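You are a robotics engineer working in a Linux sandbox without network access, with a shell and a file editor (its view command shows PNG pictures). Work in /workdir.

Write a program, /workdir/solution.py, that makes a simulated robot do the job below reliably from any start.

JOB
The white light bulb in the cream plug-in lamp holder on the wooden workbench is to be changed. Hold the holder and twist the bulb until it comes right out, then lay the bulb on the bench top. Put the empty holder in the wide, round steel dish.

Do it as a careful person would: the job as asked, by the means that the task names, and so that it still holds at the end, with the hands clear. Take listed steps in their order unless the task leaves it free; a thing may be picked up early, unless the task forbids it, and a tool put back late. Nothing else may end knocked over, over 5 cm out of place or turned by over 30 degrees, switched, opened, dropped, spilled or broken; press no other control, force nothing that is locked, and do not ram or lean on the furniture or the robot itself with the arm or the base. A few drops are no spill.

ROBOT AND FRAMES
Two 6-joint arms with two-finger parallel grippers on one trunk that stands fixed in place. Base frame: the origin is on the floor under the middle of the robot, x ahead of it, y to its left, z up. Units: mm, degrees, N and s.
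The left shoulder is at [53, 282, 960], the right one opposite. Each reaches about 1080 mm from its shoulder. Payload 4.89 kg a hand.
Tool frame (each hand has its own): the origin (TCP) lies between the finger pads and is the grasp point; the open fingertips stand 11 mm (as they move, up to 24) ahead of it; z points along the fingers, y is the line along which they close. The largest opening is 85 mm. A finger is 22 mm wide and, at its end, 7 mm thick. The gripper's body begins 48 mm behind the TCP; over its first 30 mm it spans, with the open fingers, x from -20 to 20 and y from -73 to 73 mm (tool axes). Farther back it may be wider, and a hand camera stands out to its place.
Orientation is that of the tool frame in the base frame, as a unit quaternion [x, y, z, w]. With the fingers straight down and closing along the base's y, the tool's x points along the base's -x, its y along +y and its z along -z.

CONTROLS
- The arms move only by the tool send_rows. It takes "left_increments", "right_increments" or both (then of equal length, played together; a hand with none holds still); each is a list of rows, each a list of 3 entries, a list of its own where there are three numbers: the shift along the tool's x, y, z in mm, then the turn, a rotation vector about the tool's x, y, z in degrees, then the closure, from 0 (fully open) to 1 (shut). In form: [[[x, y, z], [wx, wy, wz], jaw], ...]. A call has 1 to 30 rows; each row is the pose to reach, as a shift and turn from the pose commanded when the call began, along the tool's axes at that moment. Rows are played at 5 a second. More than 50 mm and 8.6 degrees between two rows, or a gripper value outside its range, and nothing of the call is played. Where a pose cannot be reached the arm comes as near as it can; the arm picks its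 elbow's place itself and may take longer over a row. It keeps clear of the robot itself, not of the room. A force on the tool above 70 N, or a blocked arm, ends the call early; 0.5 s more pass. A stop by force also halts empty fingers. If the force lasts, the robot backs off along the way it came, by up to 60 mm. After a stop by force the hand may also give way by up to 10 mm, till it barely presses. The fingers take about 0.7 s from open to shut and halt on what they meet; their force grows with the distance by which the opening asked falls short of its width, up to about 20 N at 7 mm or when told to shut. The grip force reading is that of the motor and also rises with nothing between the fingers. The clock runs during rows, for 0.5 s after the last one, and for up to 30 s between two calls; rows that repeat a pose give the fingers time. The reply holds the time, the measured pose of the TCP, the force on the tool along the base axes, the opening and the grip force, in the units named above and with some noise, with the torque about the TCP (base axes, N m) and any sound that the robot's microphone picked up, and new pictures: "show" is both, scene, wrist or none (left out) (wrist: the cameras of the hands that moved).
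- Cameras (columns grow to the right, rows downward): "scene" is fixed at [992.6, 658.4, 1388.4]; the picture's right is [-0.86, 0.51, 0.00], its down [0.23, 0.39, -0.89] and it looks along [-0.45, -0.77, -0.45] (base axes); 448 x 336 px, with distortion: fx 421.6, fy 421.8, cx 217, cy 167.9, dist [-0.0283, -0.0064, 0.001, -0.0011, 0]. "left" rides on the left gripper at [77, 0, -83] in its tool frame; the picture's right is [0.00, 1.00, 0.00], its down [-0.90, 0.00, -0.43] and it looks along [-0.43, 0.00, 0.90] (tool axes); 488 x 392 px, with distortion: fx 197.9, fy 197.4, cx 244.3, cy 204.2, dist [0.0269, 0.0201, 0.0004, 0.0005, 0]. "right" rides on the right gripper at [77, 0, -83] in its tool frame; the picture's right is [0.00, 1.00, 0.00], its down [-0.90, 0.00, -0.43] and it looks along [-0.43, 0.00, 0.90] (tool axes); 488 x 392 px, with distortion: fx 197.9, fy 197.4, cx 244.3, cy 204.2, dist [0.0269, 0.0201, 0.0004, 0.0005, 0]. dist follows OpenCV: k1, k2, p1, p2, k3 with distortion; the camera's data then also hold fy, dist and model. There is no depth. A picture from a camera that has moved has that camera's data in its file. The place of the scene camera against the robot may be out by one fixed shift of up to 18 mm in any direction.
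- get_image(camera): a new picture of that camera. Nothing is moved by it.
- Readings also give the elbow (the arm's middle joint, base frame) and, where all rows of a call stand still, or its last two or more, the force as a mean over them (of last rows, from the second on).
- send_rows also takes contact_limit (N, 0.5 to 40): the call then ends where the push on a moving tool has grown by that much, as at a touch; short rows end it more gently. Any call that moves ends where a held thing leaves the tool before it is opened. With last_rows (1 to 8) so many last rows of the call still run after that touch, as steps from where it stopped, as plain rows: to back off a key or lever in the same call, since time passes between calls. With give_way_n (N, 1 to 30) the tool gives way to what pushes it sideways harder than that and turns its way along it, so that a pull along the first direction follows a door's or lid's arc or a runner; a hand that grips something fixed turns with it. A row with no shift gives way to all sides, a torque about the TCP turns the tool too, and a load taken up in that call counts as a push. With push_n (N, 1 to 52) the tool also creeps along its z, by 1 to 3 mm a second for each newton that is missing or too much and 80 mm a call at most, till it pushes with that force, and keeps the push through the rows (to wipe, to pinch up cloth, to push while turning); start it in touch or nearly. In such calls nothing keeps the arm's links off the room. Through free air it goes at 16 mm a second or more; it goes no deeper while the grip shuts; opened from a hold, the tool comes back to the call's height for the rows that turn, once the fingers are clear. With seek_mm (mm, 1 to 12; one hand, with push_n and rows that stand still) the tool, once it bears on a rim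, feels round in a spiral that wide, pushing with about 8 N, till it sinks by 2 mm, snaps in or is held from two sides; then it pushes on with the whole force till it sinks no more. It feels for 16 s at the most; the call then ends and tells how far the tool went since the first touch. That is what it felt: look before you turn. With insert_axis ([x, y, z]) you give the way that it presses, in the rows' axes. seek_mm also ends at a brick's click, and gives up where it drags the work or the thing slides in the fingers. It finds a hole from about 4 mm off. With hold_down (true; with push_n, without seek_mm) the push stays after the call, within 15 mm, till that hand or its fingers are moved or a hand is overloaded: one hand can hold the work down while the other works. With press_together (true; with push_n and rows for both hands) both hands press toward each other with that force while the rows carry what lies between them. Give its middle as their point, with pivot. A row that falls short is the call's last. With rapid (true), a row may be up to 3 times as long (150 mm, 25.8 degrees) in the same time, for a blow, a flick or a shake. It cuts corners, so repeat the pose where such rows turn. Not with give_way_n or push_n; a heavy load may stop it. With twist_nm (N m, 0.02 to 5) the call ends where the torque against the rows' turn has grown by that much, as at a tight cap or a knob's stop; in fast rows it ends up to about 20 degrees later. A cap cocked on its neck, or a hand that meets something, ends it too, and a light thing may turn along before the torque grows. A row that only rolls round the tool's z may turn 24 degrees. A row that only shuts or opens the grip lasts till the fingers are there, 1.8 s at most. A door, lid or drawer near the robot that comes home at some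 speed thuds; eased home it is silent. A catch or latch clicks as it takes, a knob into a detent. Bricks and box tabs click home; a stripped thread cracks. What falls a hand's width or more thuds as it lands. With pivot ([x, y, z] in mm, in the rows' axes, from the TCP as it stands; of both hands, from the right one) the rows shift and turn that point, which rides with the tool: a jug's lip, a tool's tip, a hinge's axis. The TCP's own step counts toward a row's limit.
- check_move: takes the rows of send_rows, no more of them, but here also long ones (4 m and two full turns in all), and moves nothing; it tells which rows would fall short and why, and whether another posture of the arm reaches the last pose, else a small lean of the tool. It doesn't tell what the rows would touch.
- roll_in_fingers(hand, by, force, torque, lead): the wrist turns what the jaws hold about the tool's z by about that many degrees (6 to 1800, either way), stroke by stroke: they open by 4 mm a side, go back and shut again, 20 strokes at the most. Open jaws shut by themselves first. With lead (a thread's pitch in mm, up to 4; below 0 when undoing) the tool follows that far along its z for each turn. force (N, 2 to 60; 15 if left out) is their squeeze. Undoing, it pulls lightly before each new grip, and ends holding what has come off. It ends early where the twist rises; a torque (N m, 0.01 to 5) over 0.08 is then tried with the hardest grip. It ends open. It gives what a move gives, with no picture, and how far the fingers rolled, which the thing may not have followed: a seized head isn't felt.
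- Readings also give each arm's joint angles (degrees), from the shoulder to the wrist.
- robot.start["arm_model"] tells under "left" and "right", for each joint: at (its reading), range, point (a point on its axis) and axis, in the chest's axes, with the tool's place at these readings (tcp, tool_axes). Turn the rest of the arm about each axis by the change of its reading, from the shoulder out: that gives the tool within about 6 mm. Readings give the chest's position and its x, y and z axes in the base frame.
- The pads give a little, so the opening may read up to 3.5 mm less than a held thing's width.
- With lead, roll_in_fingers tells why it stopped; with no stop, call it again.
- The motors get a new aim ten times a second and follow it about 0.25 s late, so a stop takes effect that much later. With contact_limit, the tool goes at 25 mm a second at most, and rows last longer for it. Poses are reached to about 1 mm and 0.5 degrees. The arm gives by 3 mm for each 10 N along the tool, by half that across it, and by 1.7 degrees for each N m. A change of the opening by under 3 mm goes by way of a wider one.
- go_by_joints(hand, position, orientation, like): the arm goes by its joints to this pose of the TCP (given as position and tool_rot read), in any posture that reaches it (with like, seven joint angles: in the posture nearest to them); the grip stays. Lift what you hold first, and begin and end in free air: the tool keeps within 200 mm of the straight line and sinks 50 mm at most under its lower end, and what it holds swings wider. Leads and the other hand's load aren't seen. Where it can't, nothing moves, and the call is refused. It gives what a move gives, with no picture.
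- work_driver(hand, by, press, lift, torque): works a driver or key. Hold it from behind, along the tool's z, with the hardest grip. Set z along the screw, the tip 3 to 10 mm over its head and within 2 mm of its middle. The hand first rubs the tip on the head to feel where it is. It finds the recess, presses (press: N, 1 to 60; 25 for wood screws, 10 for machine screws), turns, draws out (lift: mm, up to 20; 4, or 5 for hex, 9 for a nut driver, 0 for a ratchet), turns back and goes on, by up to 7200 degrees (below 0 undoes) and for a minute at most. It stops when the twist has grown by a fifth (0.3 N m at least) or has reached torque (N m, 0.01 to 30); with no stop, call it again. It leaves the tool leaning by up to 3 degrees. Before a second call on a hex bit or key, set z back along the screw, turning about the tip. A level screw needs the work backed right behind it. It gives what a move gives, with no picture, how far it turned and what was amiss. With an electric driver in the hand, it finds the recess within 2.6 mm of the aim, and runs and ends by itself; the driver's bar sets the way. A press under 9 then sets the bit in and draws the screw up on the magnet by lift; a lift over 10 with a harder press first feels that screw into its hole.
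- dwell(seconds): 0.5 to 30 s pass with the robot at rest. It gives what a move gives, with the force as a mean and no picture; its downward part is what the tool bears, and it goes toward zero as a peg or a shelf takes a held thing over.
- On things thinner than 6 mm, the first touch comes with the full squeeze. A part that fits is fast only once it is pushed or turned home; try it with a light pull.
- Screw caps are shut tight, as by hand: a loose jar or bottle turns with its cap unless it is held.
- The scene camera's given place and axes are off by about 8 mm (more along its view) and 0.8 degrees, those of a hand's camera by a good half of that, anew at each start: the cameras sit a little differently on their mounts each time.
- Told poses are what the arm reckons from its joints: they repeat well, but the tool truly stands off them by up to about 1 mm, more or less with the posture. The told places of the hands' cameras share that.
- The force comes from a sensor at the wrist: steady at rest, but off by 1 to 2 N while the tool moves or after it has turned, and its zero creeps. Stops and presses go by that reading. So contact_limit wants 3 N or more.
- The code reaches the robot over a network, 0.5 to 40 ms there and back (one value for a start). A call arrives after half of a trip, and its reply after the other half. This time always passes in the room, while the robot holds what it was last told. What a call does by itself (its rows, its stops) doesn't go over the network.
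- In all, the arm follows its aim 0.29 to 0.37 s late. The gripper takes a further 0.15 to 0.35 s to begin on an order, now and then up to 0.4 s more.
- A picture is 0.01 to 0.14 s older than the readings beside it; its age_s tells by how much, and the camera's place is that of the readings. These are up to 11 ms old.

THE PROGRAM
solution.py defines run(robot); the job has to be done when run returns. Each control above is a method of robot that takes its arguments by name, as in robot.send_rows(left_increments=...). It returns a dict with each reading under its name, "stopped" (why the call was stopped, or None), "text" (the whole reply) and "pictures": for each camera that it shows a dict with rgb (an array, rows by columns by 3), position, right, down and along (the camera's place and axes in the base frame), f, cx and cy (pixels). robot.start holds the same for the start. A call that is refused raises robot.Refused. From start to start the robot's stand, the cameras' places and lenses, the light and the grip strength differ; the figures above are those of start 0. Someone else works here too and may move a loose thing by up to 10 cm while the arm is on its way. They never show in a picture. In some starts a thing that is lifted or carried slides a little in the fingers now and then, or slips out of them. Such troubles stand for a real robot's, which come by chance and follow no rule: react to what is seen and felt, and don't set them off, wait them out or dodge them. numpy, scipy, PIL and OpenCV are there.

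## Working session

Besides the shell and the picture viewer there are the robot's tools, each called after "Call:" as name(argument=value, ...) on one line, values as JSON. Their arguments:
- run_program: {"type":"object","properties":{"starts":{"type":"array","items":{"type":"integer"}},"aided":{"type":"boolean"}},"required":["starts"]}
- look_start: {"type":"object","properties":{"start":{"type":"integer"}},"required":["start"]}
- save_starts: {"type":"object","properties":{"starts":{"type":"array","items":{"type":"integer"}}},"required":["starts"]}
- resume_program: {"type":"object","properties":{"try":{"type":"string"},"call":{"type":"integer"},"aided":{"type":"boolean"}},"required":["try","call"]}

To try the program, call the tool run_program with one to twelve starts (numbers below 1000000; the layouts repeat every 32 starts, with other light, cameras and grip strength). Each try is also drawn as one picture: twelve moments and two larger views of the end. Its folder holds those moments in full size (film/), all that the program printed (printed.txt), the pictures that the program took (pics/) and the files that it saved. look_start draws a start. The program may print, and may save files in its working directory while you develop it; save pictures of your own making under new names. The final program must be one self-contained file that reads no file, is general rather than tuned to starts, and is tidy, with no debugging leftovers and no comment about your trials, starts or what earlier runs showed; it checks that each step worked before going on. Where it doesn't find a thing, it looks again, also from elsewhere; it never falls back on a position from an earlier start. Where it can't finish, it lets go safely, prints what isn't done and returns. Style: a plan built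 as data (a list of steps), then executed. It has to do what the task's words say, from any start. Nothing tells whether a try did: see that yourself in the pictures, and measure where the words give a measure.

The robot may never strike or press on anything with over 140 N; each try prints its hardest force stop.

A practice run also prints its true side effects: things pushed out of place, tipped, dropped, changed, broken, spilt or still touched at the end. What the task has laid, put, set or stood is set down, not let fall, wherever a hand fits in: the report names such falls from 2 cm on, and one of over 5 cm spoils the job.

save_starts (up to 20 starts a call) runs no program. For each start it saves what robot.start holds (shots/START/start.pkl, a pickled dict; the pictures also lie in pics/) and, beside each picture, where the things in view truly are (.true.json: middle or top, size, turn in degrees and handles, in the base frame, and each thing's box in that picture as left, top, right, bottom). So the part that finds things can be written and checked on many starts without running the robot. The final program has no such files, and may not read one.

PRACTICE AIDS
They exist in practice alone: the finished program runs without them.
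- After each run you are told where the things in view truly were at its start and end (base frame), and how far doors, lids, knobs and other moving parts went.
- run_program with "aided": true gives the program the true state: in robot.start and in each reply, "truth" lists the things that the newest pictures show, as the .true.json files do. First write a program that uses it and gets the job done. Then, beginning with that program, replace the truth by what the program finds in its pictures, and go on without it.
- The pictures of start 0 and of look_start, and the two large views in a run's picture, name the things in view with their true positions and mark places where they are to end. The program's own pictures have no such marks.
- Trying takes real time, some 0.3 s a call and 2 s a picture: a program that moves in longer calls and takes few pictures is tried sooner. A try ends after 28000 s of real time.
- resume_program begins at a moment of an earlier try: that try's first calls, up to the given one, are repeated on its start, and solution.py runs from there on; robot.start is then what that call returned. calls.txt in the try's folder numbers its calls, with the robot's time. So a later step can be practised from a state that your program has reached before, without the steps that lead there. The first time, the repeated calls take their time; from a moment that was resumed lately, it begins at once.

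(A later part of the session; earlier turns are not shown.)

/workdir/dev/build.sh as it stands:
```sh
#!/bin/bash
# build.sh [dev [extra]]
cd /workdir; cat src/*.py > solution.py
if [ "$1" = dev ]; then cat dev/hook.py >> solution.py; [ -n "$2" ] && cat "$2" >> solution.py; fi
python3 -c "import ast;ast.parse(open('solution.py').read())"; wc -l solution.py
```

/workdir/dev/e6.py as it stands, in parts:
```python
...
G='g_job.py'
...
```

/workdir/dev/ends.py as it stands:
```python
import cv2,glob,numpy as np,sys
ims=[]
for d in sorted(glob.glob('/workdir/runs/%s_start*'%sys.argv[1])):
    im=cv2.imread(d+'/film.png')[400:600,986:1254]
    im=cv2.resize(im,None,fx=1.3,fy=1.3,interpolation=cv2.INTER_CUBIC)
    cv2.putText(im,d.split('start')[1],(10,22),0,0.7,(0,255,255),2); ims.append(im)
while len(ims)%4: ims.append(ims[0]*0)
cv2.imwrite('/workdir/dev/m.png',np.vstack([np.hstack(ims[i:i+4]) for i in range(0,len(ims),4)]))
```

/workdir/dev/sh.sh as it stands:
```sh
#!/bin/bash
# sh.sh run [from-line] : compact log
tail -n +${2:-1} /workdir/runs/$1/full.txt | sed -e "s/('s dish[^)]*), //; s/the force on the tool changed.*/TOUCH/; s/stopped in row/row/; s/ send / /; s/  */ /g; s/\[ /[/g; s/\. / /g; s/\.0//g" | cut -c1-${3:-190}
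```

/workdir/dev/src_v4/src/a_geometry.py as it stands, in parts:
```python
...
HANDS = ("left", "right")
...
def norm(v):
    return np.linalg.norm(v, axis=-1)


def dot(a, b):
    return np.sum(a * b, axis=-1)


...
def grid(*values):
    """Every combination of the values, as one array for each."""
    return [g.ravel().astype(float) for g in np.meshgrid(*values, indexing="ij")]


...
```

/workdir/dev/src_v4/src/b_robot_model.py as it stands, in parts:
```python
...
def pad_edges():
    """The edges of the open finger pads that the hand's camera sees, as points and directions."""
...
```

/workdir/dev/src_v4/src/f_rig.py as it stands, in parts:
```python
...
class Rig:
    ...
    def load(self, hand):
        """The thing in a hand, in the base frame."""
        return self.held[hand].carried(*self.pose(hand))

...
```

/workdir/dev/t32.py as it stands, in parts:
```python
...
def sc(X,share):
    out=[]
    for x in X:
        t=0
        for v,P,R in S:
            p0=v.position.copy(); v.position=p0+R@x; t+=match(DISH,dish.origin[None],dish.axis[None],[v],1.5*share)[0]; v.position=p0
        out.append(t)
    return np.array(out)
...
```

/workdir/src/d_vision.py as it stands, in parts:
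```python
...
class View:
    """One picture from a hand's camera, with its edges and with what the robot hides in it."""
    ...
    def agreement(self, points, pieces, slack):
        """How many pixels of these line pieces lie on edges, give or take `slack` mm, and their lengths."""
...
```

Call:
save_starts(starts=[5060,5061,5062,5063,5064,5065,5066,5067,5068,5069,5070,5071,5072,5073,5074,5075,5076,5077,5078,5079])

```text
shots/5060: start.pkl, pics/000_scene.true.json, pics/000_right.true.json, pics/000_left.true.json
shots/5061: start.pkl, pics/000_scene.true.json, pics/000_right.true.json, pics/000_left.true.json
shots/5062: start.pkl, pics/000_scene.true.json, pics/000_right.true.json, pics/000_left.true.json
shots/5063: start.pkl, pics/000_scene.true.json, pics/000_right.true.json, pics/000_left.true.json
shots/5064: start.pkl, pics/000_scene.true.json, pics/000_right.true.json, pics/000_left.true.json
shots/5065: start.pkl, pics/000_scene.true.json, pics/000_right.true.json, pics/000_left.true.json
shots/5066: start.pkl, pics/000_scene.true.json, pics/000_right.true.json, pics/000_left.true.json
shots/5067: start.pkl, pics/000_scene.true.json, pics/000_right.true.json, pics/000_left.true.json
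shots/5068: start.pkl, pics/000_scene.true.json, pics/000_right.true.json, pics/000_left.true.json
shots/5069: start.pkl, pics/000_scene.true.json, pics/000_right.true.json, pics/000_left.true.json
shots/5070: start.pkl, pics/000_scene.true.json, pics/000_right.true.json, pics/000_left.true.json
shots/5071: start.pkl, pics/000_scene.true.json, pics/000_right.true.json, pics/000_left.true.json
shots/5072: start.pkl, pics/000_scene.true.json, pics/000_right.true.json, pics/000_left.true.json
shots/5073: start.pkl, pics/000_scene.true.json, pics/000_right.true.json, pics/000_left.true.json
shots/5074: start.pkl, pics/000_scene.true.json, pics/000_right.true.json, pics/000_left.true.json
shots/5075: start.pkl, pics/000_scene.true.json, pics/000_right.true.json, pics/000_left.true.json
shots/5076: start.pkl, pics/000_scene.true.json, pics/000_right.true.json, pics/000_left.true.json
shots/5077: start.pkl, pics/000_scene.true.json, pics/000_right.true.json, pics/000_left.true.json
shots/5078: start.pkl, pics/000_scene.true.json, pics/000_right.true.json, pics/000_left.true.json
shots/5079: start.pkl, pics/000_scene.true.json, pics/000_right.true.json, pics/000_left.true.json
```

Call:
save_starts(starts=[5080,5081,5082,5083,5084,5085,5086,5087,5088,5089,5090,5091,5092,5093,5094,5095,5096,5097,5098,5099])

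```text
shots/5080: start.pkl, pics/000_scene.true.json, pics/000_right.true.json, pics/000_left.true.json
shots/5081: start.pkl, pics/000_scene.true.json, pics/000_right.true.json, pics/000_left.true.json
shots/5082: start.pkl, pics/000_scene.true.json, pics/000_right.true.json, pics/000_left.true.json
shots/5083: start.pkl, pics/000_scene.true.json, pics/000_right.true.json, pics/000_left.true.json
shots/5084: start.pkl, pics/000_scene.true.json, pics/000_right.true.json, pics/000_left.true.json
shots/5085: start.pkl, pics/000_scene.true.json, pics/000_right.true.json, pics/000_left.true.json
shots/5086: start.pkl, pics/000_scene.true.json, pics/000_right.true.json, pics/000_left.true.json
shots/5087: start.pkl, pics/000_scene.true.json, pics/000_right.true.json, pics/000_left.true.json
shots/5088: start.pkl, pics/000_scene.true.json, pics/000_right.true.json, pics/000_left.true.json
shots/5089: start.pkl, pics/000_scene.true.json, pics/000_right.true.json, pics/000_left.true.json
shots/5090: start.pkl, pics/000_scene.true.json, pics/000_right.true.json, pics/000_left.true.json
shots/5091: start.pkl, pics/000_scene.true.json, pics/000_right.true.json, pics/000_left.true.json
shots/5092: start.pkl, pics/000_scene.true.json, pics/000_right.true.json, pics/000_left.true.json
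shots/5093: start.pkl, pics/000_scene.true.json, pics/000_right.true.json, pics/000_left.true.json
shots/5094: start.pkl, pics/000_scene.true.json, pics/000_right.true.json, pics/000_left.true.json
shots/5095: start.pkl, pics/000_scene.true.json, pics/000_right.true.json, pics/000_left.true.json
shots/5096: start.pkl, pics/000_scene.true.json, pics/000_right.true.json, pics/000_left.true.json
shots/5097: start.pkl, pics/000_scene.true.json, pics/000_right.true.json, pics/000_left.true.json
shots/5098: start.pkl, pics/000_scene.true.json, pics/000_right.true.json, pics/000_left.true.json
shots/5099: start.pkl, pics/000_scene.true.json, pics/000_right.true.json, pics/000_left.true.json
```

Call:
save_starts(starts=[5100,5101,5102,5103,5104,5105,5106,5107,5108,5109,5110,5111,5112,5113,5114,5115,5116,5117,5118,5119])

```text
shots/5100: start.pkl, pics/000_scene.true.json, pics/000_right.true.json, pics/000_left.true.json
shots/5101: start.pkl, pics/000_scene.true.json, pics/000_right.true.json, pics/000_left.true.json
shots/5102: start.pkl, pics/000_scene.true.json, pics/000_right.true.json, pics/000_left.true.json
shots/5103: start.pkl, pics/000_scene.true.json, pics/000_right.true.json, pics/000_left.true.json
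shots/5104: start.pkl, pics/000_scene.true.json, pics/000_right.true.json, pics/000_left.true.json
shots/5105: start.pkl, pics/000_scene.true.json, pics/000_right.true.json, pics/000_left.true.json
shots/5106: start.pkl, pics/000_scene.true.json, pics/000_right.true.json, pics/000_left.true.json
shots/5107: start.pkl, pics/000_scene.true.json, pics/000_right.true.json, pics/000_left.true.json
shots/5108: start.pkl, pics/000_scene.true.json, pics/000_right.true.json, pics/000_left.true.json
shots/5109: start.pkl, pics/000_scene.true.json, pics/000_right.true.json, pics/000_left.true.json
shots/5110: start.pkl, pics/000_scene.true.json, pics/000_right.true.json, pics/000_left.true.json
shots/5111: start.pkl, pics/000_scene.true.json, pics/000_right.true.json, pics/000_left.true.json
shots/5112: start.pkl, pics/000_scene.true.json, pics/000_right.true.json, pics/000_left.true.json
shots/5113: start.pkl, pics/000_scene.true.json, pics/000_right.true.json, pics/000_left.true.json
shots/5114: start.pkl, pics/000_scene.true.json, pics/000_right.true.json, pics/000_left.true.json
shots/5115: start.pkl, pics/000_scene.true.json, pics/000_right.true.json, pics/000_left.true.json
shots/5116: start.pkl, pics/000_scene.true.json, pics/000_right.true.json, pics/000_left.true.json
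shots/5117: start.pkl, pics/000_scene.true.json, pics/000_right.true.json, pics/000_left.true.json
shots/5118: start.pkl, pics/000_scene.true.json, pics/000_right.true.json, pics/000_left.true.json
shots/5119: start.pkl, pics/000_scene.true.json, pics/000_right.true.json, pics/000_left.true.json
```

Call:
save_starts(starts=[5120,5121,5122,5123,5124,5125,5126,5127,5128,5129,5130,5131,5132,5133,5134,5135,5136,5137,5138,5139])

```text
shots/5120: start.pkl, pics/000_scene.true.json, pics/000_right.true.json, pics/000_left.true.json
shots/5121: start.pkl, pics/000_scene.true.json, pics/000_right.true.json, pics/000_left.true.json
shots/5122: start.pkl, pics/000_scene.true.json, pics/000_right.true.json, pics/000_left.true.json
shots/5123: start.pkl, pics/000_scene.true.json, pics/000_right.true.json, pics/000_left.true.json
shots/5124: start.pkl, pics/000_scene.true.json, pics/000_right.true.json, pics/000_left.true.json
shots/5125: start.pkl, pics/000_scene.true.json, pics/000_right.true.json, pics/000_left.true.json
shots/5126: start.pkl, pics/000_scene.true.json, pics/000_right.true.json, pics/000_left.true.json
shots/5127: start.pkl, pics/000_scene.true.json, pics/000_right.true.json, pics/000_left.true.json
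shots/5128: start.pkl, pics/000_scene.true.json, pics/000_right.true.json, pics/000_left.true.json
shots/5129: start.pkl, pics/000_scene.true.json, pics/000_right.true.json, pics/000_left.true.json
shots/5130: start.pkl, pics/000_scene.true.json, pics/000_right.true.json, pics/000_left.true.json
shots/5131: start.pkl, pics/000_scene.true.json, pics/000_right.true.json, pics/000_left.true.json
shots/5132: start.pkl, pics/000_scene.true.json, pics/000_right.true.json, pics/000_left.true.json
shots/5133: start.pkl, pics/000_scene.true.json, pics/000_right.true.json, pics/000_left.true.json
shots/5134: start.pkl, pics/000_scene.true.json, pics/000_right.true.json, pics/000_left.true.json
shots/5135: start.pkl, pics/000_scene.true.json, pics/000_right.true.json, pics/000_left.true.json
shots/5136: start.pkl, pics/000_scene.true.json, pics/000_right.true.json, pics/000_left.true.json
shots/5137: start.pkl, pics/000_scene.true.json, pics/000_right.true.json, pics/000_left.true.json
shots/5138: start.pkl, pics/000_scene.true.json, pics/000_right.true.json, pics/000_left.true.json
shots/5139: start.pkl, pics/000_scene.true.json, pics/000_right.true.json, pics/000_left.true.json
```

Call:
save_starts(starts=[5140,5141,5142,5143,5144,5145,5146,5147,5148,5149,5150,5151,5152,5153,5154,5155,5156,5157,5158,5159])

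```text
shots/5140: start.pkl, pics/000_scene.true.json, pics/000_right.true.json, pics/000_left.true.json
shots/5141: start.pkl, pics/000_scene.true.json, pics/000_right.true.json, pics/000_left.true.json
shots/5142: start.pkl, pics/000_scene.true.json, pics/000_right.true.json, pics/000_left.true.json
shots/5143: start.pkl, pics/000_scene.true.json, pics/000_right.true.json, pics/000_left.true.json
shots/5144: start.pkl, pics/000_scene.true.json, pics/000_right.true.json, pics/000_left.true.json
shots/5145: start.pkl, pics/000_scene.true.json, pics/000_right.true.json, pics/000_left.true.json
shots/5146: start.pkl, pics/000_scene.true.json, pics/000_right.true.json, pics/000_left.true.json
shots/5147: start.pkl, pics/000_scene.true.json, pics/000_right.true.json, pics/000_left.true.json
shots/5148: start.pkl, pics/000_scene.true.json, pics/000_right.true.json, pics/000_left.true.json
shots/5149: start.pkl, pics/000_scene.true.json, pics/000_right.true.json, pics/000_left.true.json
shots/5150: start.pkl, pics/000_scene.true.json, pics/000_right.true.json, pics/000_left.true.json
shots/5151: start.pkl, pics/000_scene.true.json, pics/000_right.true.json, pics/000_left.true.json
shots/5152: start.pkl, pics/000_scene.true.json, pics/000_right.true.json, pics/000_left.true.json
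shots/5153: start.pkl, pics/000_scene.true.json, pics/000_right.true.json, pics/000_left.true.json
shots/5154: start.pkl, pics/000_scene.true.json, pics/000_right.true.json, pics/000_left.true.json
shots/5155: start.pkl, pics/000_scene.true.json, pics/000_right.true.json, pics/000_left.true.json
shots/5156: start.pkl, pics/000_scene.true.json, pics/000_right.true.json, pics/000_left.true.json
shots/5157: start.pkl, pics/000_scene.true.json, pics/000_right.true.json, pics/000_left.true.json
shots/5158: start.pkl, pics/000_scene.true.json, pics/000_right.true.json, pics/000_left.true.json
shots/5159: start.pkl, pics/000_scene.true.json, pics/000_right.true.json, pics/000_left.true.json
```

```bash
cd /workdir && cat > dev/t_scr.py <<'E'
exec(open('/workdir/dev/lib.py').read())
import os
edges,dirs=pad_edges(); G=np.column_stack(grid(*[np.arange(-21,22,1.5)]*3))
out=pickle.load(open('/workdir/dev/scr.pkl','rb')) if os.path.exists('/workdir/dev/scr.pkl') else {}
for d in sorted(glob.glob('/workdir/shots/5???')):
    s=int(d.split('/')[-1])
    if (s,'right') in out: continue
    st=pickle.load(open(d+'/start.pkl','rb'))
    for h in HANDS:
        P,R=np.array(st[h+'_position'],float),Rotation.from_quat(st[h+'_tool_rot']).as_matrix(); p=st['pictures'][h]
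        v=View(p,(P,R),np.zeros(6),np.array([[0,0,0,1.]]))
        a,b=v.agreement(P+(edges-G[:,None])@R.T,dirs@R.T,1.0); f=(a/b).reshape(len(G),2,-1).mean(2); sc=(f.min(1)+f.mean(1))/2-0.0003*dot(G,G); i=sc.argmax()
        im=p['rgb'].astype(np.float32); lg=np.log(im+12); c=lg[::4,::4].reshape(-1,3); c=c[c.mean(1)>np.percentile(c.mean(1),95)-0.4]; w=np.median(c,0)
        g=lg.mean(2); hp=g-cv2.GaussianBlur(g,(0,0),1.5); noise=np.median(np.abs(hp[:100]))
        gm=lambda x: np.percentile(np.hypot(*np.gradient(x)),99.5); sharp=gm(cv2.GaussianBlur(g,(0,0),.5))/gm(cv2.GaussianBlur(g,(0,0),2.5))
        out[s,h]=dict(shift=norm(G[i]),pad=f[i].min(),level=np.exp(w[2])-12,rg=w[0]-w[1],gb=w[1]-w[2],noise=noise,sharp=sharp,f=p['f'],k1=p['dist'][0])
pickle.dump(out,open('/workdir/dev/scr.pkl','wb'))
for k in ('shift','pad','level','rg','gb','noise','sharp','f','k1'):
    o=sorted(out,key=lambda x:out[x][k]); fm=lambda x:'%d%s %.3g'%(x[0],x[1][0],out[x][k])
    print(k,'|',', '.join(map(fm,o[:4])),'| med %.3g |'%out[o[len(o)//2]][k],', '.join(map(fm,o[-5:])))
E
python3 dev/t_scr.py
```

```text
shift | 5003r 0, 5045r 1.5, 5062r 1.5, 5084r 1.5 | med 6.18 | 5159r 14.2, 5150l 15.1, 5011l 15.7, 5133r 15.7, 5134l 17.6
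pad | 5105r 0.245, 5009l 0.248, 5103r 0.261, 5096r 0.268 | med 0.461 | 5085l 0.646, 5126r 0.65, 5151l 0.65, 5016l 0.653, 5146l 0.673
level | 5040l 103, 5116l 110, 5135r 110, 5146l 110 | med 143 | 5058r 188, 5100r 191, 5139r 195, 5032r 201, 5055r 205
rg | 5042r 0.0649, 5055r 0.0701, 5032r 0.0741, 5131r 0.0796 | med 0.148 | 5088r 0.211, 5113l 0.215, 5035l 0.216, 5057l 0.227, 5141l 0.228
gb | 5101r 0.102, 5157r 0.103, 5023r 0.104, 5053r 0.107 | med 0.185 | 5039l 0.242, 5113l 0.242, 5057l 0.243, 5004l 0.243, 5072r 0.295
noise | 5059l 0.00643, 5032r 0.00647, 5052r 0.00702, 5036r 0.00706 | med 0.0114 | 5141l 0.0217, 5020l 0.0219, 5052l 0.022, 5003r 0.0221, 5150l 0.0222
sharp | 5139l 2.02, 5025r 2.05, 5133r 2.05, 5118r 2.06 | med 2.54 | 5086l 3.09, 5136r 3.1, 5055r 3.1, 5079r 3.1, 5026r 3.15
f | 5000l 198, 5000r 198, 5001l 198, 5001r 198 | med 198 | 5157r 198, 5158l 198, 5158r 198, 5159l 198, 5159r 198
k1 | 5000l 0.0269, 5000r 0.0269, 5001l 0.0269, 5001r 0.0269 | med 0.0269 | 5157r 0.0269, 5158l 0.0269, 5158r 0.0269, 5159l 0.0269, 5159r 0.0269
```

Call:
run_program(starts=[5134,5011,5133,5150,5009,5105,5040,5055,5032,5141,5072,5139])

```text
start 5134: the program ran to its end; ended at 244 s after 75 calls; force stops 0; side effects: none; picture: runs/047_start5134/film.png
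truly, at the start (base frame, mm): plug-in lamp holder middle [923.0, 133.0, 901.0], turned 56.0 degrees; steel parts dish middle [880.0, -200.0, 901.0], turned 0.0 degrees; order card middle [793.0, -350.0, 880.0], turned -96.0 degrees; pencil middle [773.0, 30.0, 884.0], turned -82.0 degrees
truly, at the end (base frame, mm): plug-in lamp holder middle [880.0, -203.0, 912.0], turned 77.0 degrees; steel parts dish middle [880.0, -200.0, 901.0], turned 0.0 degrees; order card middle [793.0, -350.0, 880.0], turned -96.0 degrees; order card middle [818.0, -510.0, 880.0], turned -86.0 degrees; light bulb middle [814.0, 206.0, 905.0], turned 111.0 degrees; ink pad middle [948.0, -380.0, 888.0], turned 0.0 degrees; rubber stamp middle [948.0, -510.0, 919.0], turned -85.0 degrees; bare pine moulding middle [963.0, 350.0, 888.0], turned 90.0 degrees
truly, parts that move: vice jaw slides from 0 (shut) to 80 (open) mm: -0 at the start, -0 to -0 on the way, -0 at the end; glass cleaner trigger turns from 0 (shut) to 20 (open) degrees: -0 at the start, -0 to -0 on the way, -0 at the end; parcel scale tare button slides from 0 (shut) to 2 (open) mm: -0 at the start, -0 to -0 on the way, -0 at the end; right finishing bench drawer slides from 0 (shut) to 385 (open) mm: 0 at the start, 0 to 0 on the way, 0 at the end; vice screw bar turns from 0 (shut) to 200 (open) degrees: -0 at the start, -0 to -0 on the way, -0 at the end
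Done: the bulb lies on the bench top and the empty holder is in the dish.

start 5011: the program ran to its end; ended at 240 s after 75 calls; force stops 0; side effects: none; picture: runs/047_start5011/film.png
truly, at the start (base frame, mm): plug-in lamp holder middle [923.0, 133.0, 901.0], turned 56.0 degrees; steel parts dish middle [880.0, -200.0, 901.0], turned 0.0 degrees; pencil middle [773.0, 30.0, 884.0], turned -82.0 degrees; order card middle [793.0, -350.0, 880.0], turned -96.0 degrees
truly, at the end (base frame, mm): plug-in lamp holder middle [880.0, -198.0, 912.0], turned 78.0 degrees; steel parts dish middle [880.0, -200.0, 901.0], turned 0.0 degrees; order card middle [793.0, -350.0, 880.0], turned -96.0 degrees; order card middle [818.0, -510.0, 880.0], turned -86.0 degrees; light bulb middle [815.0, 220.0, 905.0], turned 111.0 degrees; ink pad middle [948.0, -380.0, 888.0], turned 0.0 degrees; rubber stamp middle [948.0, -510.0, 919.0], turned -85.0 degrees; bare pine moulding middle [963.0, 350.0, 888.0], turned 90.0 degrees
truly, parts that move: vice jaw slides from 0 (shut) to 80 (open) mm: -0 at the start, -0 to -0 on the way, -0 at the end; glass cleaner trigger turns from 0 (shut) to 20 (open) degrees: -0 at the start, -0 to -0 on the way, -0 at the end; parcel scale tare button slides from 0 (shut) to 2 (open) mm: -0 at the start, -0 to -0 on the way, -0 at the end; vice screw bar turns from 0 (shut) to 200 (open) degrees: -0 at the start, -0 to -0 on the way, -0 at the end
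Done: the bulb lies on the bench top and the empty holder is in the dish.

start 5133: the program ran to its end; ended at 238 s after 76 calls; force stops 0; side effects: none; picture: runs/047_start5133/film.png
truly, at the start (base frame, mm): plug-in lamp holder middle [973.0, 133.0, 901.0], turned 56.0 degrees; steel parts dish middle [930.0, -200.0, 901.0], turned 0.0 degrees
truly, at the end (base frame, mm): plug-in lamp holder middle [930.0, -199.0, 912.0], turned 77.0 degrees; steel parts dish middle [930.0, -200.0, 901.0], turned 0.0 degrees; order card middle [843.0, -350.0, 880.0], turned -96.0 degrees; order card middle [868.0, -510.0, 880.0], turned -86.0 degrees; light bulb middle [867.0, 195.0, 905.0], turned 30.0 degrees; ink pad middle [998.0, -380.0, 888.0], turned 0.0 degrees; rubber stamp middle [998.0, -510.0, 919.0], turned -85.0 degrees
truly, parts that move: vice jaw slides from 0 (shut) to 80 (open) mm: -0 at the start, -0 to -0 on the way, -0 at the end; vice screw bar turns from 0 (shut) to 200 (open) degrees: -0 at the start, -0 to -0 on the way, -0 at the end; glass cleaner trigger turns from 0 (shut) to 20 (open) degrees: -0 at the start, -0 to -0 on the way, -0 at the end
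Done: the bulb lies on the bench top and the empty holder is in the dish.

start 5150: the program ran to its end; ended at 245 s after 74 calls; force stops 0; side effects: none; picture: runs/047_start5150/film.png
truly, at the start (base frame, mm): plug-in lamp holder middle [923.0, 133.0, 901.0], turned 56.0 degrees; steel parts dish middle [880.0, -200.0, 901.0], turned 0.0 degrees; pencil middle [773.0, 30.0, 884.0], turned -82.0 degrees; order card middle [793.0, -350.0, 880.0], turned -96.0 degrees
truly, at the end (base frame, mm): plug-in lamp holder middle [878.0, -202.0, 912.0], turned 77.0 degrees; steel parts dish middle [880.0, -200.0, 901.0], turned 0.0 degrees; order card middle [793.0, -350.0, 880.0], turned -96.0 degrees; order card middle [818.0, -510.0, 880.0], turned -86.0 degrees; light bulb middle [817.0, 203.0, 905.0], turned 111.0 degrees; ink pad middle [948.0, -380.0, 888.0], turned 0.0 degrees; rubber stamp middle [948.0, -510.0, 919.0], turned -85.0 degrees; bare pine moulding middle [963.0, 350.0, 888.0], turned 90.0 degrees
truly, parts that move: vice jaw slides from 0 (shut) to 80 (open) mm: -0 at the start, -0 to -0 on the way, -0 at the end; glass cleaner trigger turns from 0 (shut) to 20 (open) degrees: -0 at the start, -0 to -0 on the way, -0 at the end; parcel scale tare button slides from 0 (shut) to 2 (open) mm: -0 at the start, -0 to -0 on the way, -0 at the end; vice screw bar turns from 0 (shut) to 200 (open) degrees: -0 at the start, -0 to -0 on the way, -0 at the end
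Done: the bulb lies on the bench top and the empty holder is in the dish.

start 5009: the program ran to its end; ended at 243 s after 75 calls; force stops 0; side effects: none; picture: runs/047_start5009/film.png
truly, at the start (base frame, mm): plug-in lamp holder middle [973.0, 133.0, 901.0], turned 56.0 degrees; steel parts dish middle [930.0, -200.0, 901.0], turned 0.0 degrees
truly, at the end (base frame, mm): plug-in lamp holder middle [930.0, -198.0, 912.0], turned 97.0 degrees; steel parts dish middle [930.0, -200.0, 901.0], turned 0.0 degrees; order card middle [843.0, -350.0, 880.0], turned -96.0 degrees; order card middle [868.0, -510.0, 880.0], turned -86.0 degrees; sanding block middle [898.0, 510.0, 895.0], turned -20.0 degrees; light bulb middle [869.0, 197.0, 905.0], turned 29.0 degrees; rubber stamp middle [998.0, -510.0, 919.0], turned -85.0 degrees; ink pad middle [998.0, -380.0, 888.0], turned 0.0 degrees; bare pine moulding middle [1013.0, 350.0, 888.0], turned 90.0 degrees; vice jaw middle [783.0, 770.0, 950.0], slid to -0.0 (shut 0.0, open 80.0)
truly, parts that move: vice jaw slides from 0 (shut) to 80 (open) mm: -0 at the start, -0 to -0 on the way, -0 at the end; vice screw bar turns from 0 (shut) to 200 (open) degrees: -0 at the start, -0 to -0 on the way, -0 at the end; glass cleaner trigger turns from 0 (shut) to 20 (open) degrees: -0 at the start, -0 to -0 on the way, -0 at the end
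Done: the bulb lies on the bench top and the empty holder is in the dish.

start 5105: the program ran to its end; ended at 245 s after 78 calls; force stops 0; side effects: none; picture: runs/047_start5105/film.png
truly, at the start (base frame, mm): plug-in lamp holder middle [973.0, 133.0, 901.0], turned 56.0 degrees; steel parts dish middle [930.0, -200.0, 901.0], turned 0.0 degrees
truly, at the end (base frame, mm): plug-in lamp holder middle [931.0, -200.0, 912.0], turned 97.0 degrees; steel parts dish middle [930.0, -200.0, 901.0], turned 0.0 degrees; order card middle [843.0, -350.0, 880.0], turned -96.0 degrees; order card middle [868.0, -510.0, 880.0], turned -86.0 degrees; sanding block middle [898.0, 510.0, 895.0], turned -20.0 degrees; light bulb middle [863.0, 200.0, 905.0], turned 52.0 degrees; ink pad middle [998.0, -380.0, 888.0], turned 0.0 degrees; rubber stamp middle [998.0, -510.0, 919.0], turned -85.0 degrees; bare pine moulding middle [1013.0, 350.0, 888.0], turned 90.0 degrees; vice jaw middle [783.0, 770.0, 950.0], slid to -0.0 (shut 0.0, open 80.0); vice screw bar middle [708.0, 770.0, 926.0], turned to -0.0 degrees (shut 0.0, open 200.0)
truly, parts that move: vice jaw slides from 0 (shut) to 80 (open) mm: -0 at the start, -0 to -0 on the way, -0 at the end; vice screw bar turns from 0 (shut) to 200 (open) degrees: -0 at the start, -0 to -0 on the way, -0 at the end; glass cleaner trigger turns from 0 (shut) to 20 (open) degrees: -0 at the start, -0 to -0 on the way, -0 at the end; parcel scale tare button slides from 0 (shut) to 2 (open) mm: -0 at the start, -0 to -0 on the way, -0 at the end
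Done: the bulb lies on the bench top and the empty holder is in the dish.

start 5040: the program ran to its end; ended at 240 s after 74 calls; force stops 0; side effects: none; picture: runs/047_start5040/film.png
truly, at the start (base frame, mm): plug-in lamp holder middle [923.0, 133.0, 901.0], turned 56.0 degrees; steel parts dish middle [880.0, -200.0, 901.0], turned 0.0 degrees; sanding block middle [848.0, 510.0, 895.0], turned -20.0 degrees; bare pine moulding middle [963.0, 350.0, 888.0], turned 90.0 degrees
truly, at the end (base frame, mm): plug-in lamp holder middle [881.0, -201.0, 912.0], turned 87.0 degrees; steel parts dish middle [880.0, -200.0, 901.0], turned 0.0 degrees; order card middle [793.0, -350.0, 880.0], turned -96.0 degrees; sanding block middle [848.0, 510.0, 895.0], turned -20.0 degrees; order card middle [818.0, -510.0, 880.0], turned -86.0 degrees; light bulb middle [815.0, 207.0, 905.0], turned 112.0 degrees; ink pad middle [948.0, -380.0, 888.0], turned 0.0 degrees; rubber stamp middle [948.0, -510.0, 919.0], turned -85.0 degrees; bare pine moulding middle [963.0, 350.0, 888.0], turned 90.0 degrees; vice jaw middle [733.0, 770.0, 950.0], slid to -0.0 (shut 0.0, open 80.0)
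truly, parts that move: vice jaw slides from 0 (shut) to 80 (open) mm: -0 at the start, -0 to -0 on the way, -0 at the end; glass cleaner trigger turns from 0 (shut) to 20 (open) degrees: -0 at the start, -0 to -0 on the way, -0 at the end; parcel scale tare button slides from 0 (shut) to 2 (open) mm: -0 at the start, -0 to -0 on the way, -0 at the end; right finishing bench drawer slides from 0 (shut) to 385 (open) mm: 0 at the start, 0 to 0 on the way, 0 at the end; left finishing bench drawer slides from 0 (shut) to 385 (open) mm: 0 at the start, 0 to 0 on the way, 0 at the end; vice screw bar turns from 0 (shut) to 200 (open) degrees: -0 at the start, -0 to -0 on the way, -0 at the end
Done: the bulb lies on the bench top and the empty holder is in the dish.

start 5055: the program ran to its end; ended at 243 s after 75 calls; force stops 0; side effects: none; picture: runs/047_start5055/film.png
truly, at the start (base frame, mm): plug-in lamp holder middle [923.0, 133.0, 901.0], turned 56.0 degrees; steel parts dish middle [880.0, -200.0, 901.0], turned 0.0 degrees; order card middle [793.0, -350.0, 880.0], turned -96.0 degrees
truly, at the end (base frame, mm): plug-in lamp holder middle [880.0, -196.0, 912.0], turned 78.0 degrees; steel parts dish middle [880.0, -200.0, 901.0], turned 0.0 degrees; order card middle [793.0, -350.0, 880.0], turned -96.0 degrees; order card middle [818.0, -510.0, 880.0], turned -86.0 degrees; light bulb middle [815.0, 200.0, 905.0], turned 112.0 degrees; ink pad middle [948.0, -380.0, 888.0], turned 0.0 degrees; rubber stamp middle [948.0, -510.0, 919.0], turned -85.0 degrees; bare pine moulding middle [963.0, 350.0, 888.0], turned 90.0 degrees
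truly, parts that move: vice jaw slides from 0 (shut) to 80 (open) mm: -0 at the start, -0 to -0 on the way, -0 at the end; parcel scale tare button slides from 0 (shut) to 2 (open) mm: -0 at the start, -0 to -0 on the way, -0 at the end; vice screw bar turns from 0 (shut) to 200 (open) degrees: -0 at the start, -0 to -0 on the way, -0 at the end
Done: the bulb lies on the bench top and the empty holder is in the dish.

start 5032: the program ran to its end; ended at 247 s after 76 calls; force stops 0; side effects: none; picture: runs/047_start5032/film.png
truly, at the start (base frame, mm): plug-in lamp holder middle [923.0, 133.0, 901.0], turned 56.0 degrees; steel parts dish middle [880.0, -200.0, 901.0], turned 0.0 degrees; order card middle [793.0, -350.0, 880.0], turned -96.0 degrees
truly, at the end (base frame, mm): plug-in lamp holder middle [880.0, -199.0, 912.0], turned 89.0 degrees; steel parts dish middle [880.0, -200.0, 901.0], turned 0.0 degrees; order card middle [793.0, -350.0, 880.0], turned -96.0 degrees; order card middle [818.0, -510.0, 880.0], turned -86.0 degrees; light bulb middle [813.0, 207.0, 905.0], turned 123.0 degrees; ink pad middle [948.0, -380.0, 888.0], turned 0.0 degrees; rubber stamp middle [948.0, -510.0, 919.0], turned -85.0 degrees; bare pine moulding middle [963.0, 350.0, 888.0], turned 90.0 degrees
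truly, parts that move: vice jaw slides from 0 (shut) to 80 (open) mm: -0 at the start, -0 to -0 on the way, -0 at the end; parcel scale tare button slides from 0 (shut) to 2 (open) mm: -0 at the start, -0 to -0 on the way, -0 at the end; glass cleaner trigger turns from 0 (shut) to 20 (open) degrees: -0 at the start, -0 to -0 on the way, -0 at the end; vice screw bar turns from 0 (shut) to 200 (open) degrees: -0 at the start, -0 to -0 on the way, -0 at the end
Done: the bulb lies on the bench top and the empty holder is in the dish.

start 5141: the program ran to its end; ended at 240 s after 74 calls; force stops 0; side effects: none; picture: runs/047_start5141/film.png
truly, at the start (base frame, mm): plug-in lamp holder middle [923.0, 133.0, 901.0], turned 56.0 degrees; steel parts dish middle [880.0, -200.0, 901.0], turned 0.0 degrees; pencil middle [773.0, 30.0, 884.0], turned -82.0 degrees; order card middle [793.0, -350.0, 880.0], turned -96.0 degrees
truly, at the end (base frame, mm): plug-in lamp holder middle [881.0, -199.0, 912.0], turned 58.0 degrees; steel parts dish middle [880.0, -200.0, 901.0], turned 0.0 degrees; order card middle [793.0, -350.0, 880.0], turned -96.0 degrees; order card middle [818.0, -510.0, 880.0], turned -86.0 degrees; light bulb middle [815.0, 203.0, 905.0], turned 112.0 degrees; ink pad middle [948.0, -380.0, 888.0], turned 0.0 degrees; rubber stamp middle [948.0, -510.0, 919.0], turned -85.0 degrees; bare pine moulding middle [963.0, 350.0, 888.0], turned 90.0 degrees
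truly, parts that move: vice jaw slides from 0 (shut) to 80 (open) mm: -0 at the start, -0 to -0 on the way, -0 at the end; glass cleaner trigger turns from 0 (shut) to 20 (open) degrees: -0 at the start, -0 to -0 on the way, -0 at the end; parcel scale tare button slides from 0 (shut) to 2 (open) mm: -0 at the start, -0 to -0 on the way, -0 at the end; vice screw bar turns from 0 (shut) to 200 (open) degrees: -0 at the start, -0 to -0 on the way, -0 at the end
Done: the bulb lies on the bench top and the empty holder is in the dish.

start 5072: the program ran to its end; ended at 291 s after 93 calls; force stops 0; side effects: none; picture: runs/047_start5072/film.png
truly, at the start (base frame, mm): plug-in lamp holder middle [923.0, 133.0, 901.0], turned 56.0 degrees; steel parts dish middle [880.0, -200.0, 901.0], turned 0.0 degrees
truly, at the end (base frame, mm): plug-in lamp holder middle [883.0, -199.0, 912.0], turned 88.0 degrees; steel parts dish middle [880.0, -200.0, 901.0], turned 0.0 degrees; order card middle [793.0, -350.0, 880.0], turned -96.0 degrees; order card middle [818.0, -510.0, 880.0], turned -86.0 degrees; sanding block middle [848.0, 510.0, 895.0], turned -20.0 degrees; light bulb middle [816.0, 197.0, 905.0], turned 47.0 degrees; ink pad middle [948.0, -380.0, 888.0], turned 0.0 degrees; rubber stamp middle [948.0, -510.0, 919.0], turned -85.0 degrees; bare pine moulding middle [963.0, 350.0, 888.0], turned 90.0 degrees; vice jaw middle [733.0, 770.0, 950.0], slid to -0.0 (shut 0.0, open 80.0)
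truly, parts that move: vice jaw slides from 0 (shut) to 80 (open) mm: -0 at the start, -0 to -0 on the way, -0 at the end; glass cleaner trigger turns from 0 (shut) to 20 (open) degrees: -0 at the start, -0 to -0 on the way, -0 at the end; parcel scale tare button slides from 0 (shut) to 2 (open) mm: -0 at the start, -0 to -0 on the way, -0 at the end; vice screw bar turns from 0 (shut) to 200 (open) degrees: -0 at the start, -0 to -0 on the way, -0 at the end
twist the bulb right out: the lamp is gone from the left hand
Done: the bulb lies on the bench top and the empty holder is in the dish.

start 5139: the program ran to its end; ended at 244 s after 75 calls; force stops 0; side effects: none; picture: runs/047_start5139/film.png
truly, at the start (base frame, mm): plug-in lamp holder middle [923.0, 133.0, 901.0], turned 56.0 degrees; steel parts dish middle [880.0, -200.0, 901.0], turned 0.0 degrees; order card middle [793.0, -350.0, 880.0], turned -96.0 degrees
truly, at the end (base frame, mm): plug-in lamp holder middle [881.0, -197.0, 912.0], turned 97.0 degrees; steel parts dish middle [880.0, -200.0, 901.0], turned 0.0 degrees; order card middle [793.0, -350.0, 880.0], turned -96.0 degrees; order card middle [818.0, -510.0, 880.0], turned -86.0 degrees; sanding block middle [848.0, 510.0, 895.0], turned -20.0 degrees; light bulb middle [816.0, 213.0, 905.0], turned 110.0 degrees; ink pad middle [948.0, -380.0, 888.0], turned 0.0 degrees; rubber stamp middle [948.0, -510.0, 919.0], turned -85.0 degrees; bare pine moulding middle [963.0, 350.0, 888.0], turned 90.0 degrees; vice jaw middle [733.0, 770.0, 950.0], slid to -0.0 (shut 0.0, open 80.0)
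truly, parts that move: vice jaw slides from 0 (shut) to 80 (open) mm: -0 at the start, -0 to -0 on the way, -0 at the end; glass cleaner trigger turns from 0 (shut) to 20 (open) degrees: -0 at the start, -0 to -0 on the way, -0 at the end; parcel scale tare button slides from 0 (shut) to 2 (open) mm: -0 at the start, -0 to -0 on the way, -0 at the end; vice screw bar turns from 0 (shut) to 200 (open) degrees: -0 at the start, -0 to -0 on the way, -0 at the end
Done: the bulb lies on the bench top and the empty holder is in the dish.
```

```bash
cd /workdir && for r in runs/047_*; do echo -n "${r#*start} "; grep -E "SEARCH|FIT|STEP take the lamp" $r/full.txt | python3 -c "
import sys,re
o=[]
for l in sys.stdin:
    if 'STEP' in l: o.append('h'+l.split()[-1]); continue
    m=re.findall(r'(lamp|dish|bulb|holder) m=([\d.]+)',l)
    if not m: o.append('none'); continue
    o.append((m[0][0][0].upper()+m[0][1][1:]+('/'+m[1][1][1:] if len(m)>1 else '')) .replace('.','',2) if 'SEARCH' in l and float(m[0][1])<1 else m[0][0][0]+m[0][1].lstrip('0'))
print(' '.join(o))"; done; dev/sh.sh 047_start5072 1 150 | grep -n -B4 -A6 TROUBLE | head -30; python3 dev/ends.py 047
```

```text
5009 L83/64 D97/55 h881.0 L97/58 l.72 l.72 l.68 l.68 l.63 l.61 l.53 h.53 b.69 B97/89 h.53 h.57 h.74 d.90 d.89 d.84 h.61 H66/42
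5011 L91/60 d1.09 h880.5 L99/60 l.70 l.70 l.69 l.69 l.60 l.65 l.65 h.67 b.73 B97/84 h.65 h.63 h.72 d.71 d.71 d.80 h.61 H71/49
5032 L80/57 d1.13 h880.0 L98/58 l.69 l.69 l.73 l.73 l.59 l.70 l.62 h.63 b.62 B98/79 h.57 h.56 h.70 d.78 d.78 d.79 h.52 H60/35
5040 L83/64 d1.01 h880.5 l1.01 l.68 l.68 l.75 l.75 l.60 l.65 l.61 h.60 b.75 B96/74 h.53 h.45 h.70 d.79 d.79 d.83 h.60 H69/47
5055 L85/58 d1.11 h880.0 L98/63 l.69 l.69 l.73 l.72 l.62 l.70 l.66 h.68 b.70 B96/73 h.67 h.61 h.71 d.75 d.74 d.80 h.59 H69/51
5072 L82/57 d1.02 h880.0 l1.01 l.72 l.72 l.68 l.68 l.61 h880.0 l1.01 l.81 l.81 l.74 l.74 l.60 l.66 l.68 l.52 h.48 b.70 B95/77 h.50 h.52 h.69 d.80 d.80 d.80 h.60 H69/45
5105 L85/62 d1.02 h881.0 L97/56 l.70 l.70 l.74 l.74 l.61 l.64 l.63 l.58 h.64 b.62 b1.00 h.52 h.55 h.75 d.86 d.86 d.82 h.64 H70/43
5133 L82/65 d1.05 h879.0 L93/59 l.74 l.74 l.73 l.73 l.62 l.68 l.63 h.60 b.67 B97/92 h.56 h.56 h.75 d.78 d.78 d.83 h.61 H68/50
5134 L85/68 D97/53 h879.5 L97/67 l.69 l.69 l.72 l.72 l.61 l.70 l.56 h.65 b.68 B97/77 h.59 h.52 h.72 d.72 d.72 d.85 h.60 H69/45
5139 L85/67 d1.08 h879.0 l1.01 l.72 l.72 l.74 l.74 l.61 l.74 l.70 h.70 b.73 B95/75 h.62 h.58 h.71 d.88 d.88 d.83 h.55 H64/46
5141 L88/63 d1.10 h879.0 L99/58 l.72 l.72 l.73 l.74 l.61 l.69 l.58 h.64 b.77 B96/73 h.60 h.59 h.65 d.71 d.71 d.85 h.59 H68/46
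5150 L80/66 d1.10 h879.5 l1.00 l.73 l.73 l.68 l.68 l.69 l.70 l.56 h.56 b.61 B94/72 h.56 h.54 h.74 d.72 d.72 d.82 h.61 H70/47
40- 74.9 OK
41- 74.9 STEP twist the bulb right out bench 880
42- 74.9 PLAN plan_twisting 7.4s [881.9 323.1 957.8]
43- 81.5 #26 twist_bulb_out/bring/travel left 11 [883.1 316.9 958.2] z [1 -6 -8.] w 0 q [-12 46 59 104 54 60.] F [1.2, -0.8, 1] row 11 (left hand): the h
44: 81.5 TROUBLE
45- 81.5 STEP recover bench 880
46- 84 #27 dwel recover right 0 [680.1 -399.9 1179.9] z [0 -0 -10.] w 85.2 q [-11 16 66 82 90 -10.] F [0.2, 0.2, -0.5] 
47- 87 #28 recover/get_free/back_off/feel left 11 [878 346 998.] z [1 -6 -8.] w 0 q [-14 44 56 98 54 58.] F [-0.4, -0.8, -1.3] 
48- 91 #29 recover/get_free/make_way/travel left 16 [680.3 401 1181.1] z [-0 -0 -10.] w 85.2 q [-11 16 66 82 90 -11.] F [2.4, 1.6, -2.6] 
49- 91 OK
50- 91 STEP take the lamp by its holder bench 880
```

View /workdir/dev/m.png

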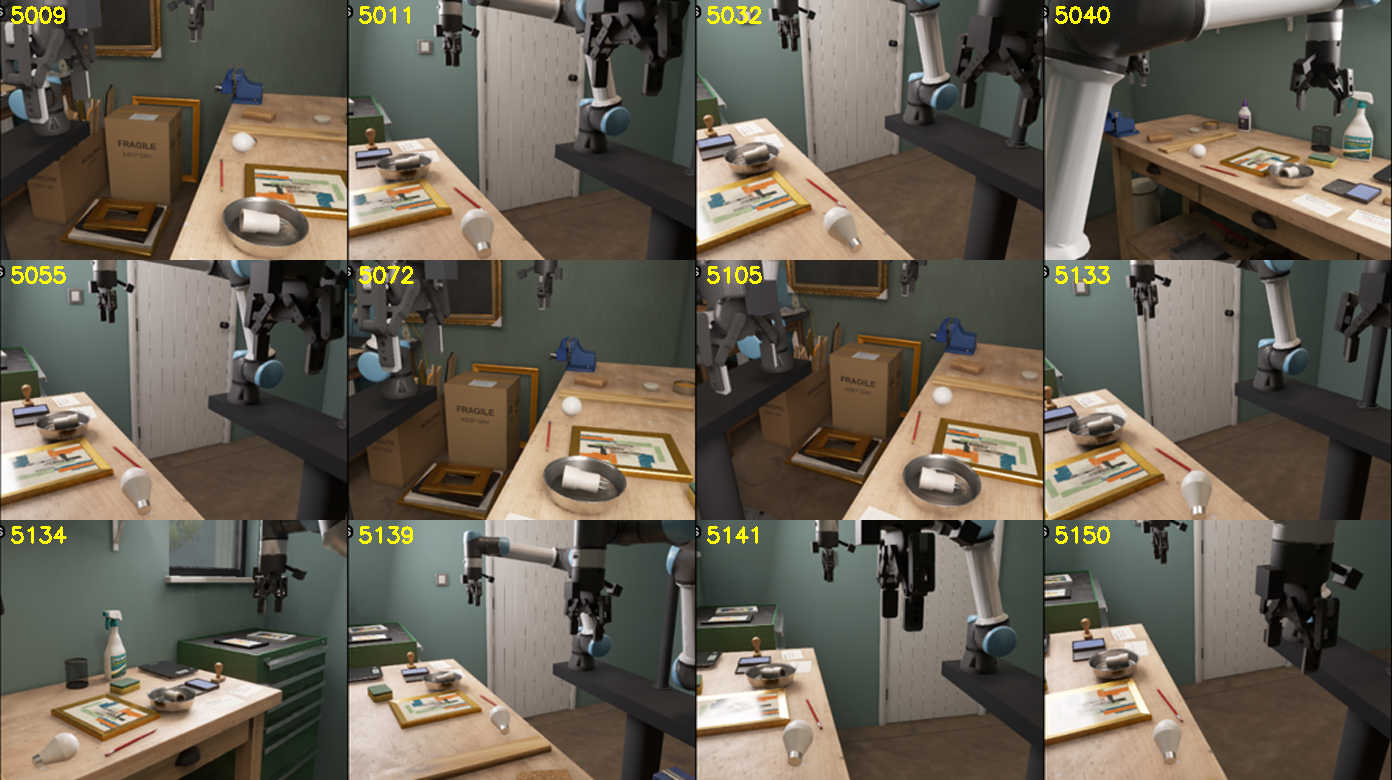

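```bash
cd /workdir && dev/build.sh && cp solution.py dev/solution_clean_v5.py && diff dev/solution_clean_v4.py solution.py; python3 -m pyflakes solution.py 2>&1 | head; awk 'length>120' solution.py | wc -l; grep -n -i "truth\|open(\|pickle\|debug\|trial" solution.py; head -24 solution.py
```

```text
1598 solution.py
341a342
>     CLIPPED = float(np.log(250 + 12))   # from here on a channel of log_rgb is overexposed
354a356
>         self._restore_red()
390a393,397
>     def _restore_red(self):
>         """On wood, red is the first channel to be overexposed. Reckon it there from the other two."""
>         red, green, blue = np.moveaxis(self.log_rgb, 2, 0)
>         self.log_rgb[..., 0] = np.where(red < self.CLIPPED, red, np.maximum(red, 2 * green - blue))
> 
576c583,584
<         return np.mean([found / lengths for found, lengths in fits], (0, 2)) - 0.001 * dot(errors, errors)
---
>         each_pad = np.mean([found / lengths for found, lengths in fits], 0).reshape(len(errors), 2, -1).mean(2)
>         return (each_pad.min(1) + each_pad.mean(1)) / 2 - 0.0003 * dot(errors, errors)
583c591,592
<     error = climb(pads_fit, np.zeros(6), [4.0] * 3 + [0.01] * 3, 14, 300)
---
>     shifts = np.column_stack(grid(*[np.arange(-21, 22, 1.5)] * 3, [0], [0], [0]))
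>     error = climb(pads_fit, shifts[pads_fit(shifts, 0.6).argmax()], [1.5] * 3 + [0.01] * 3, 8, 300)
631,634c640,644
<         if np.sum(seen & self.bare) > 300:
<             return np.median(colour[seen & self.bare], 0)
<         colours = view.log_rgb[::4, ::4].reshape(-1, 3)
<         return np.median(colours[colours.mean(1) > np.percentile(colours.mean(1), 90) - 0.4], 0)
---
>         colours = colour[seen & self.bare & (colour[..., 1] < view.CLIPPED)]
>         if len(colours) < 300:
>             colours = view.log_rgb[view.log_rgb[..., 1] < view.CLIPPED][::16]
>             colours = colours[colours.mean(1) > np.percentile(colours.mean(1), 90) - 0.4]
>         return np.median(colours, 0)
637c647
<         """Renew the map wherever these views show the bench from above."""
---
>         """Renew the map wherever these views show the bench from above, with two colour channels unclipped."""
641c651,652
<             colour -= self.wood(view)
---
>             clipped, colour = colour > view.CLIPPED, colour - self.wood(view)
>             colour = np.where(clipped, col(colour.max(2)), colour)
647c658
<             shown |= seen
---
>             shown |= seen & (clipped.sum(2) < 2)
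python3.13: No module named pyflakes
0
"""Twist the bulb out of a plug-in lamp holder, lay it on the bench and put the holder in the dish.

One hand picks the lamp up by its holder and holds it low over the bench. The other hand twists the
bulb out and lays it on bare wood. The holder then goes into the dish, by way of the other hand if
the first does not reach it.

Things are found by fitting their outlines to the pictures of the hand cameras, and are measured
again before each grip and after each carry. The steps are listed in PLAN, at the end of the file.
Units are mm, degrees and N.
"""

from dataclasses import dataclass
from itertools import product
from typing import Callable

import cv2
import numpy as np
from scipy import ndimage
from scipy.spatial.transform import Rotation

HANDS = ("left", "right")
OTHER = {"left": "right", "right": "left"}
SIDE = {"left": 1, "right": -1}
UP = np.array([0.0, 0.0, 1.0])
```

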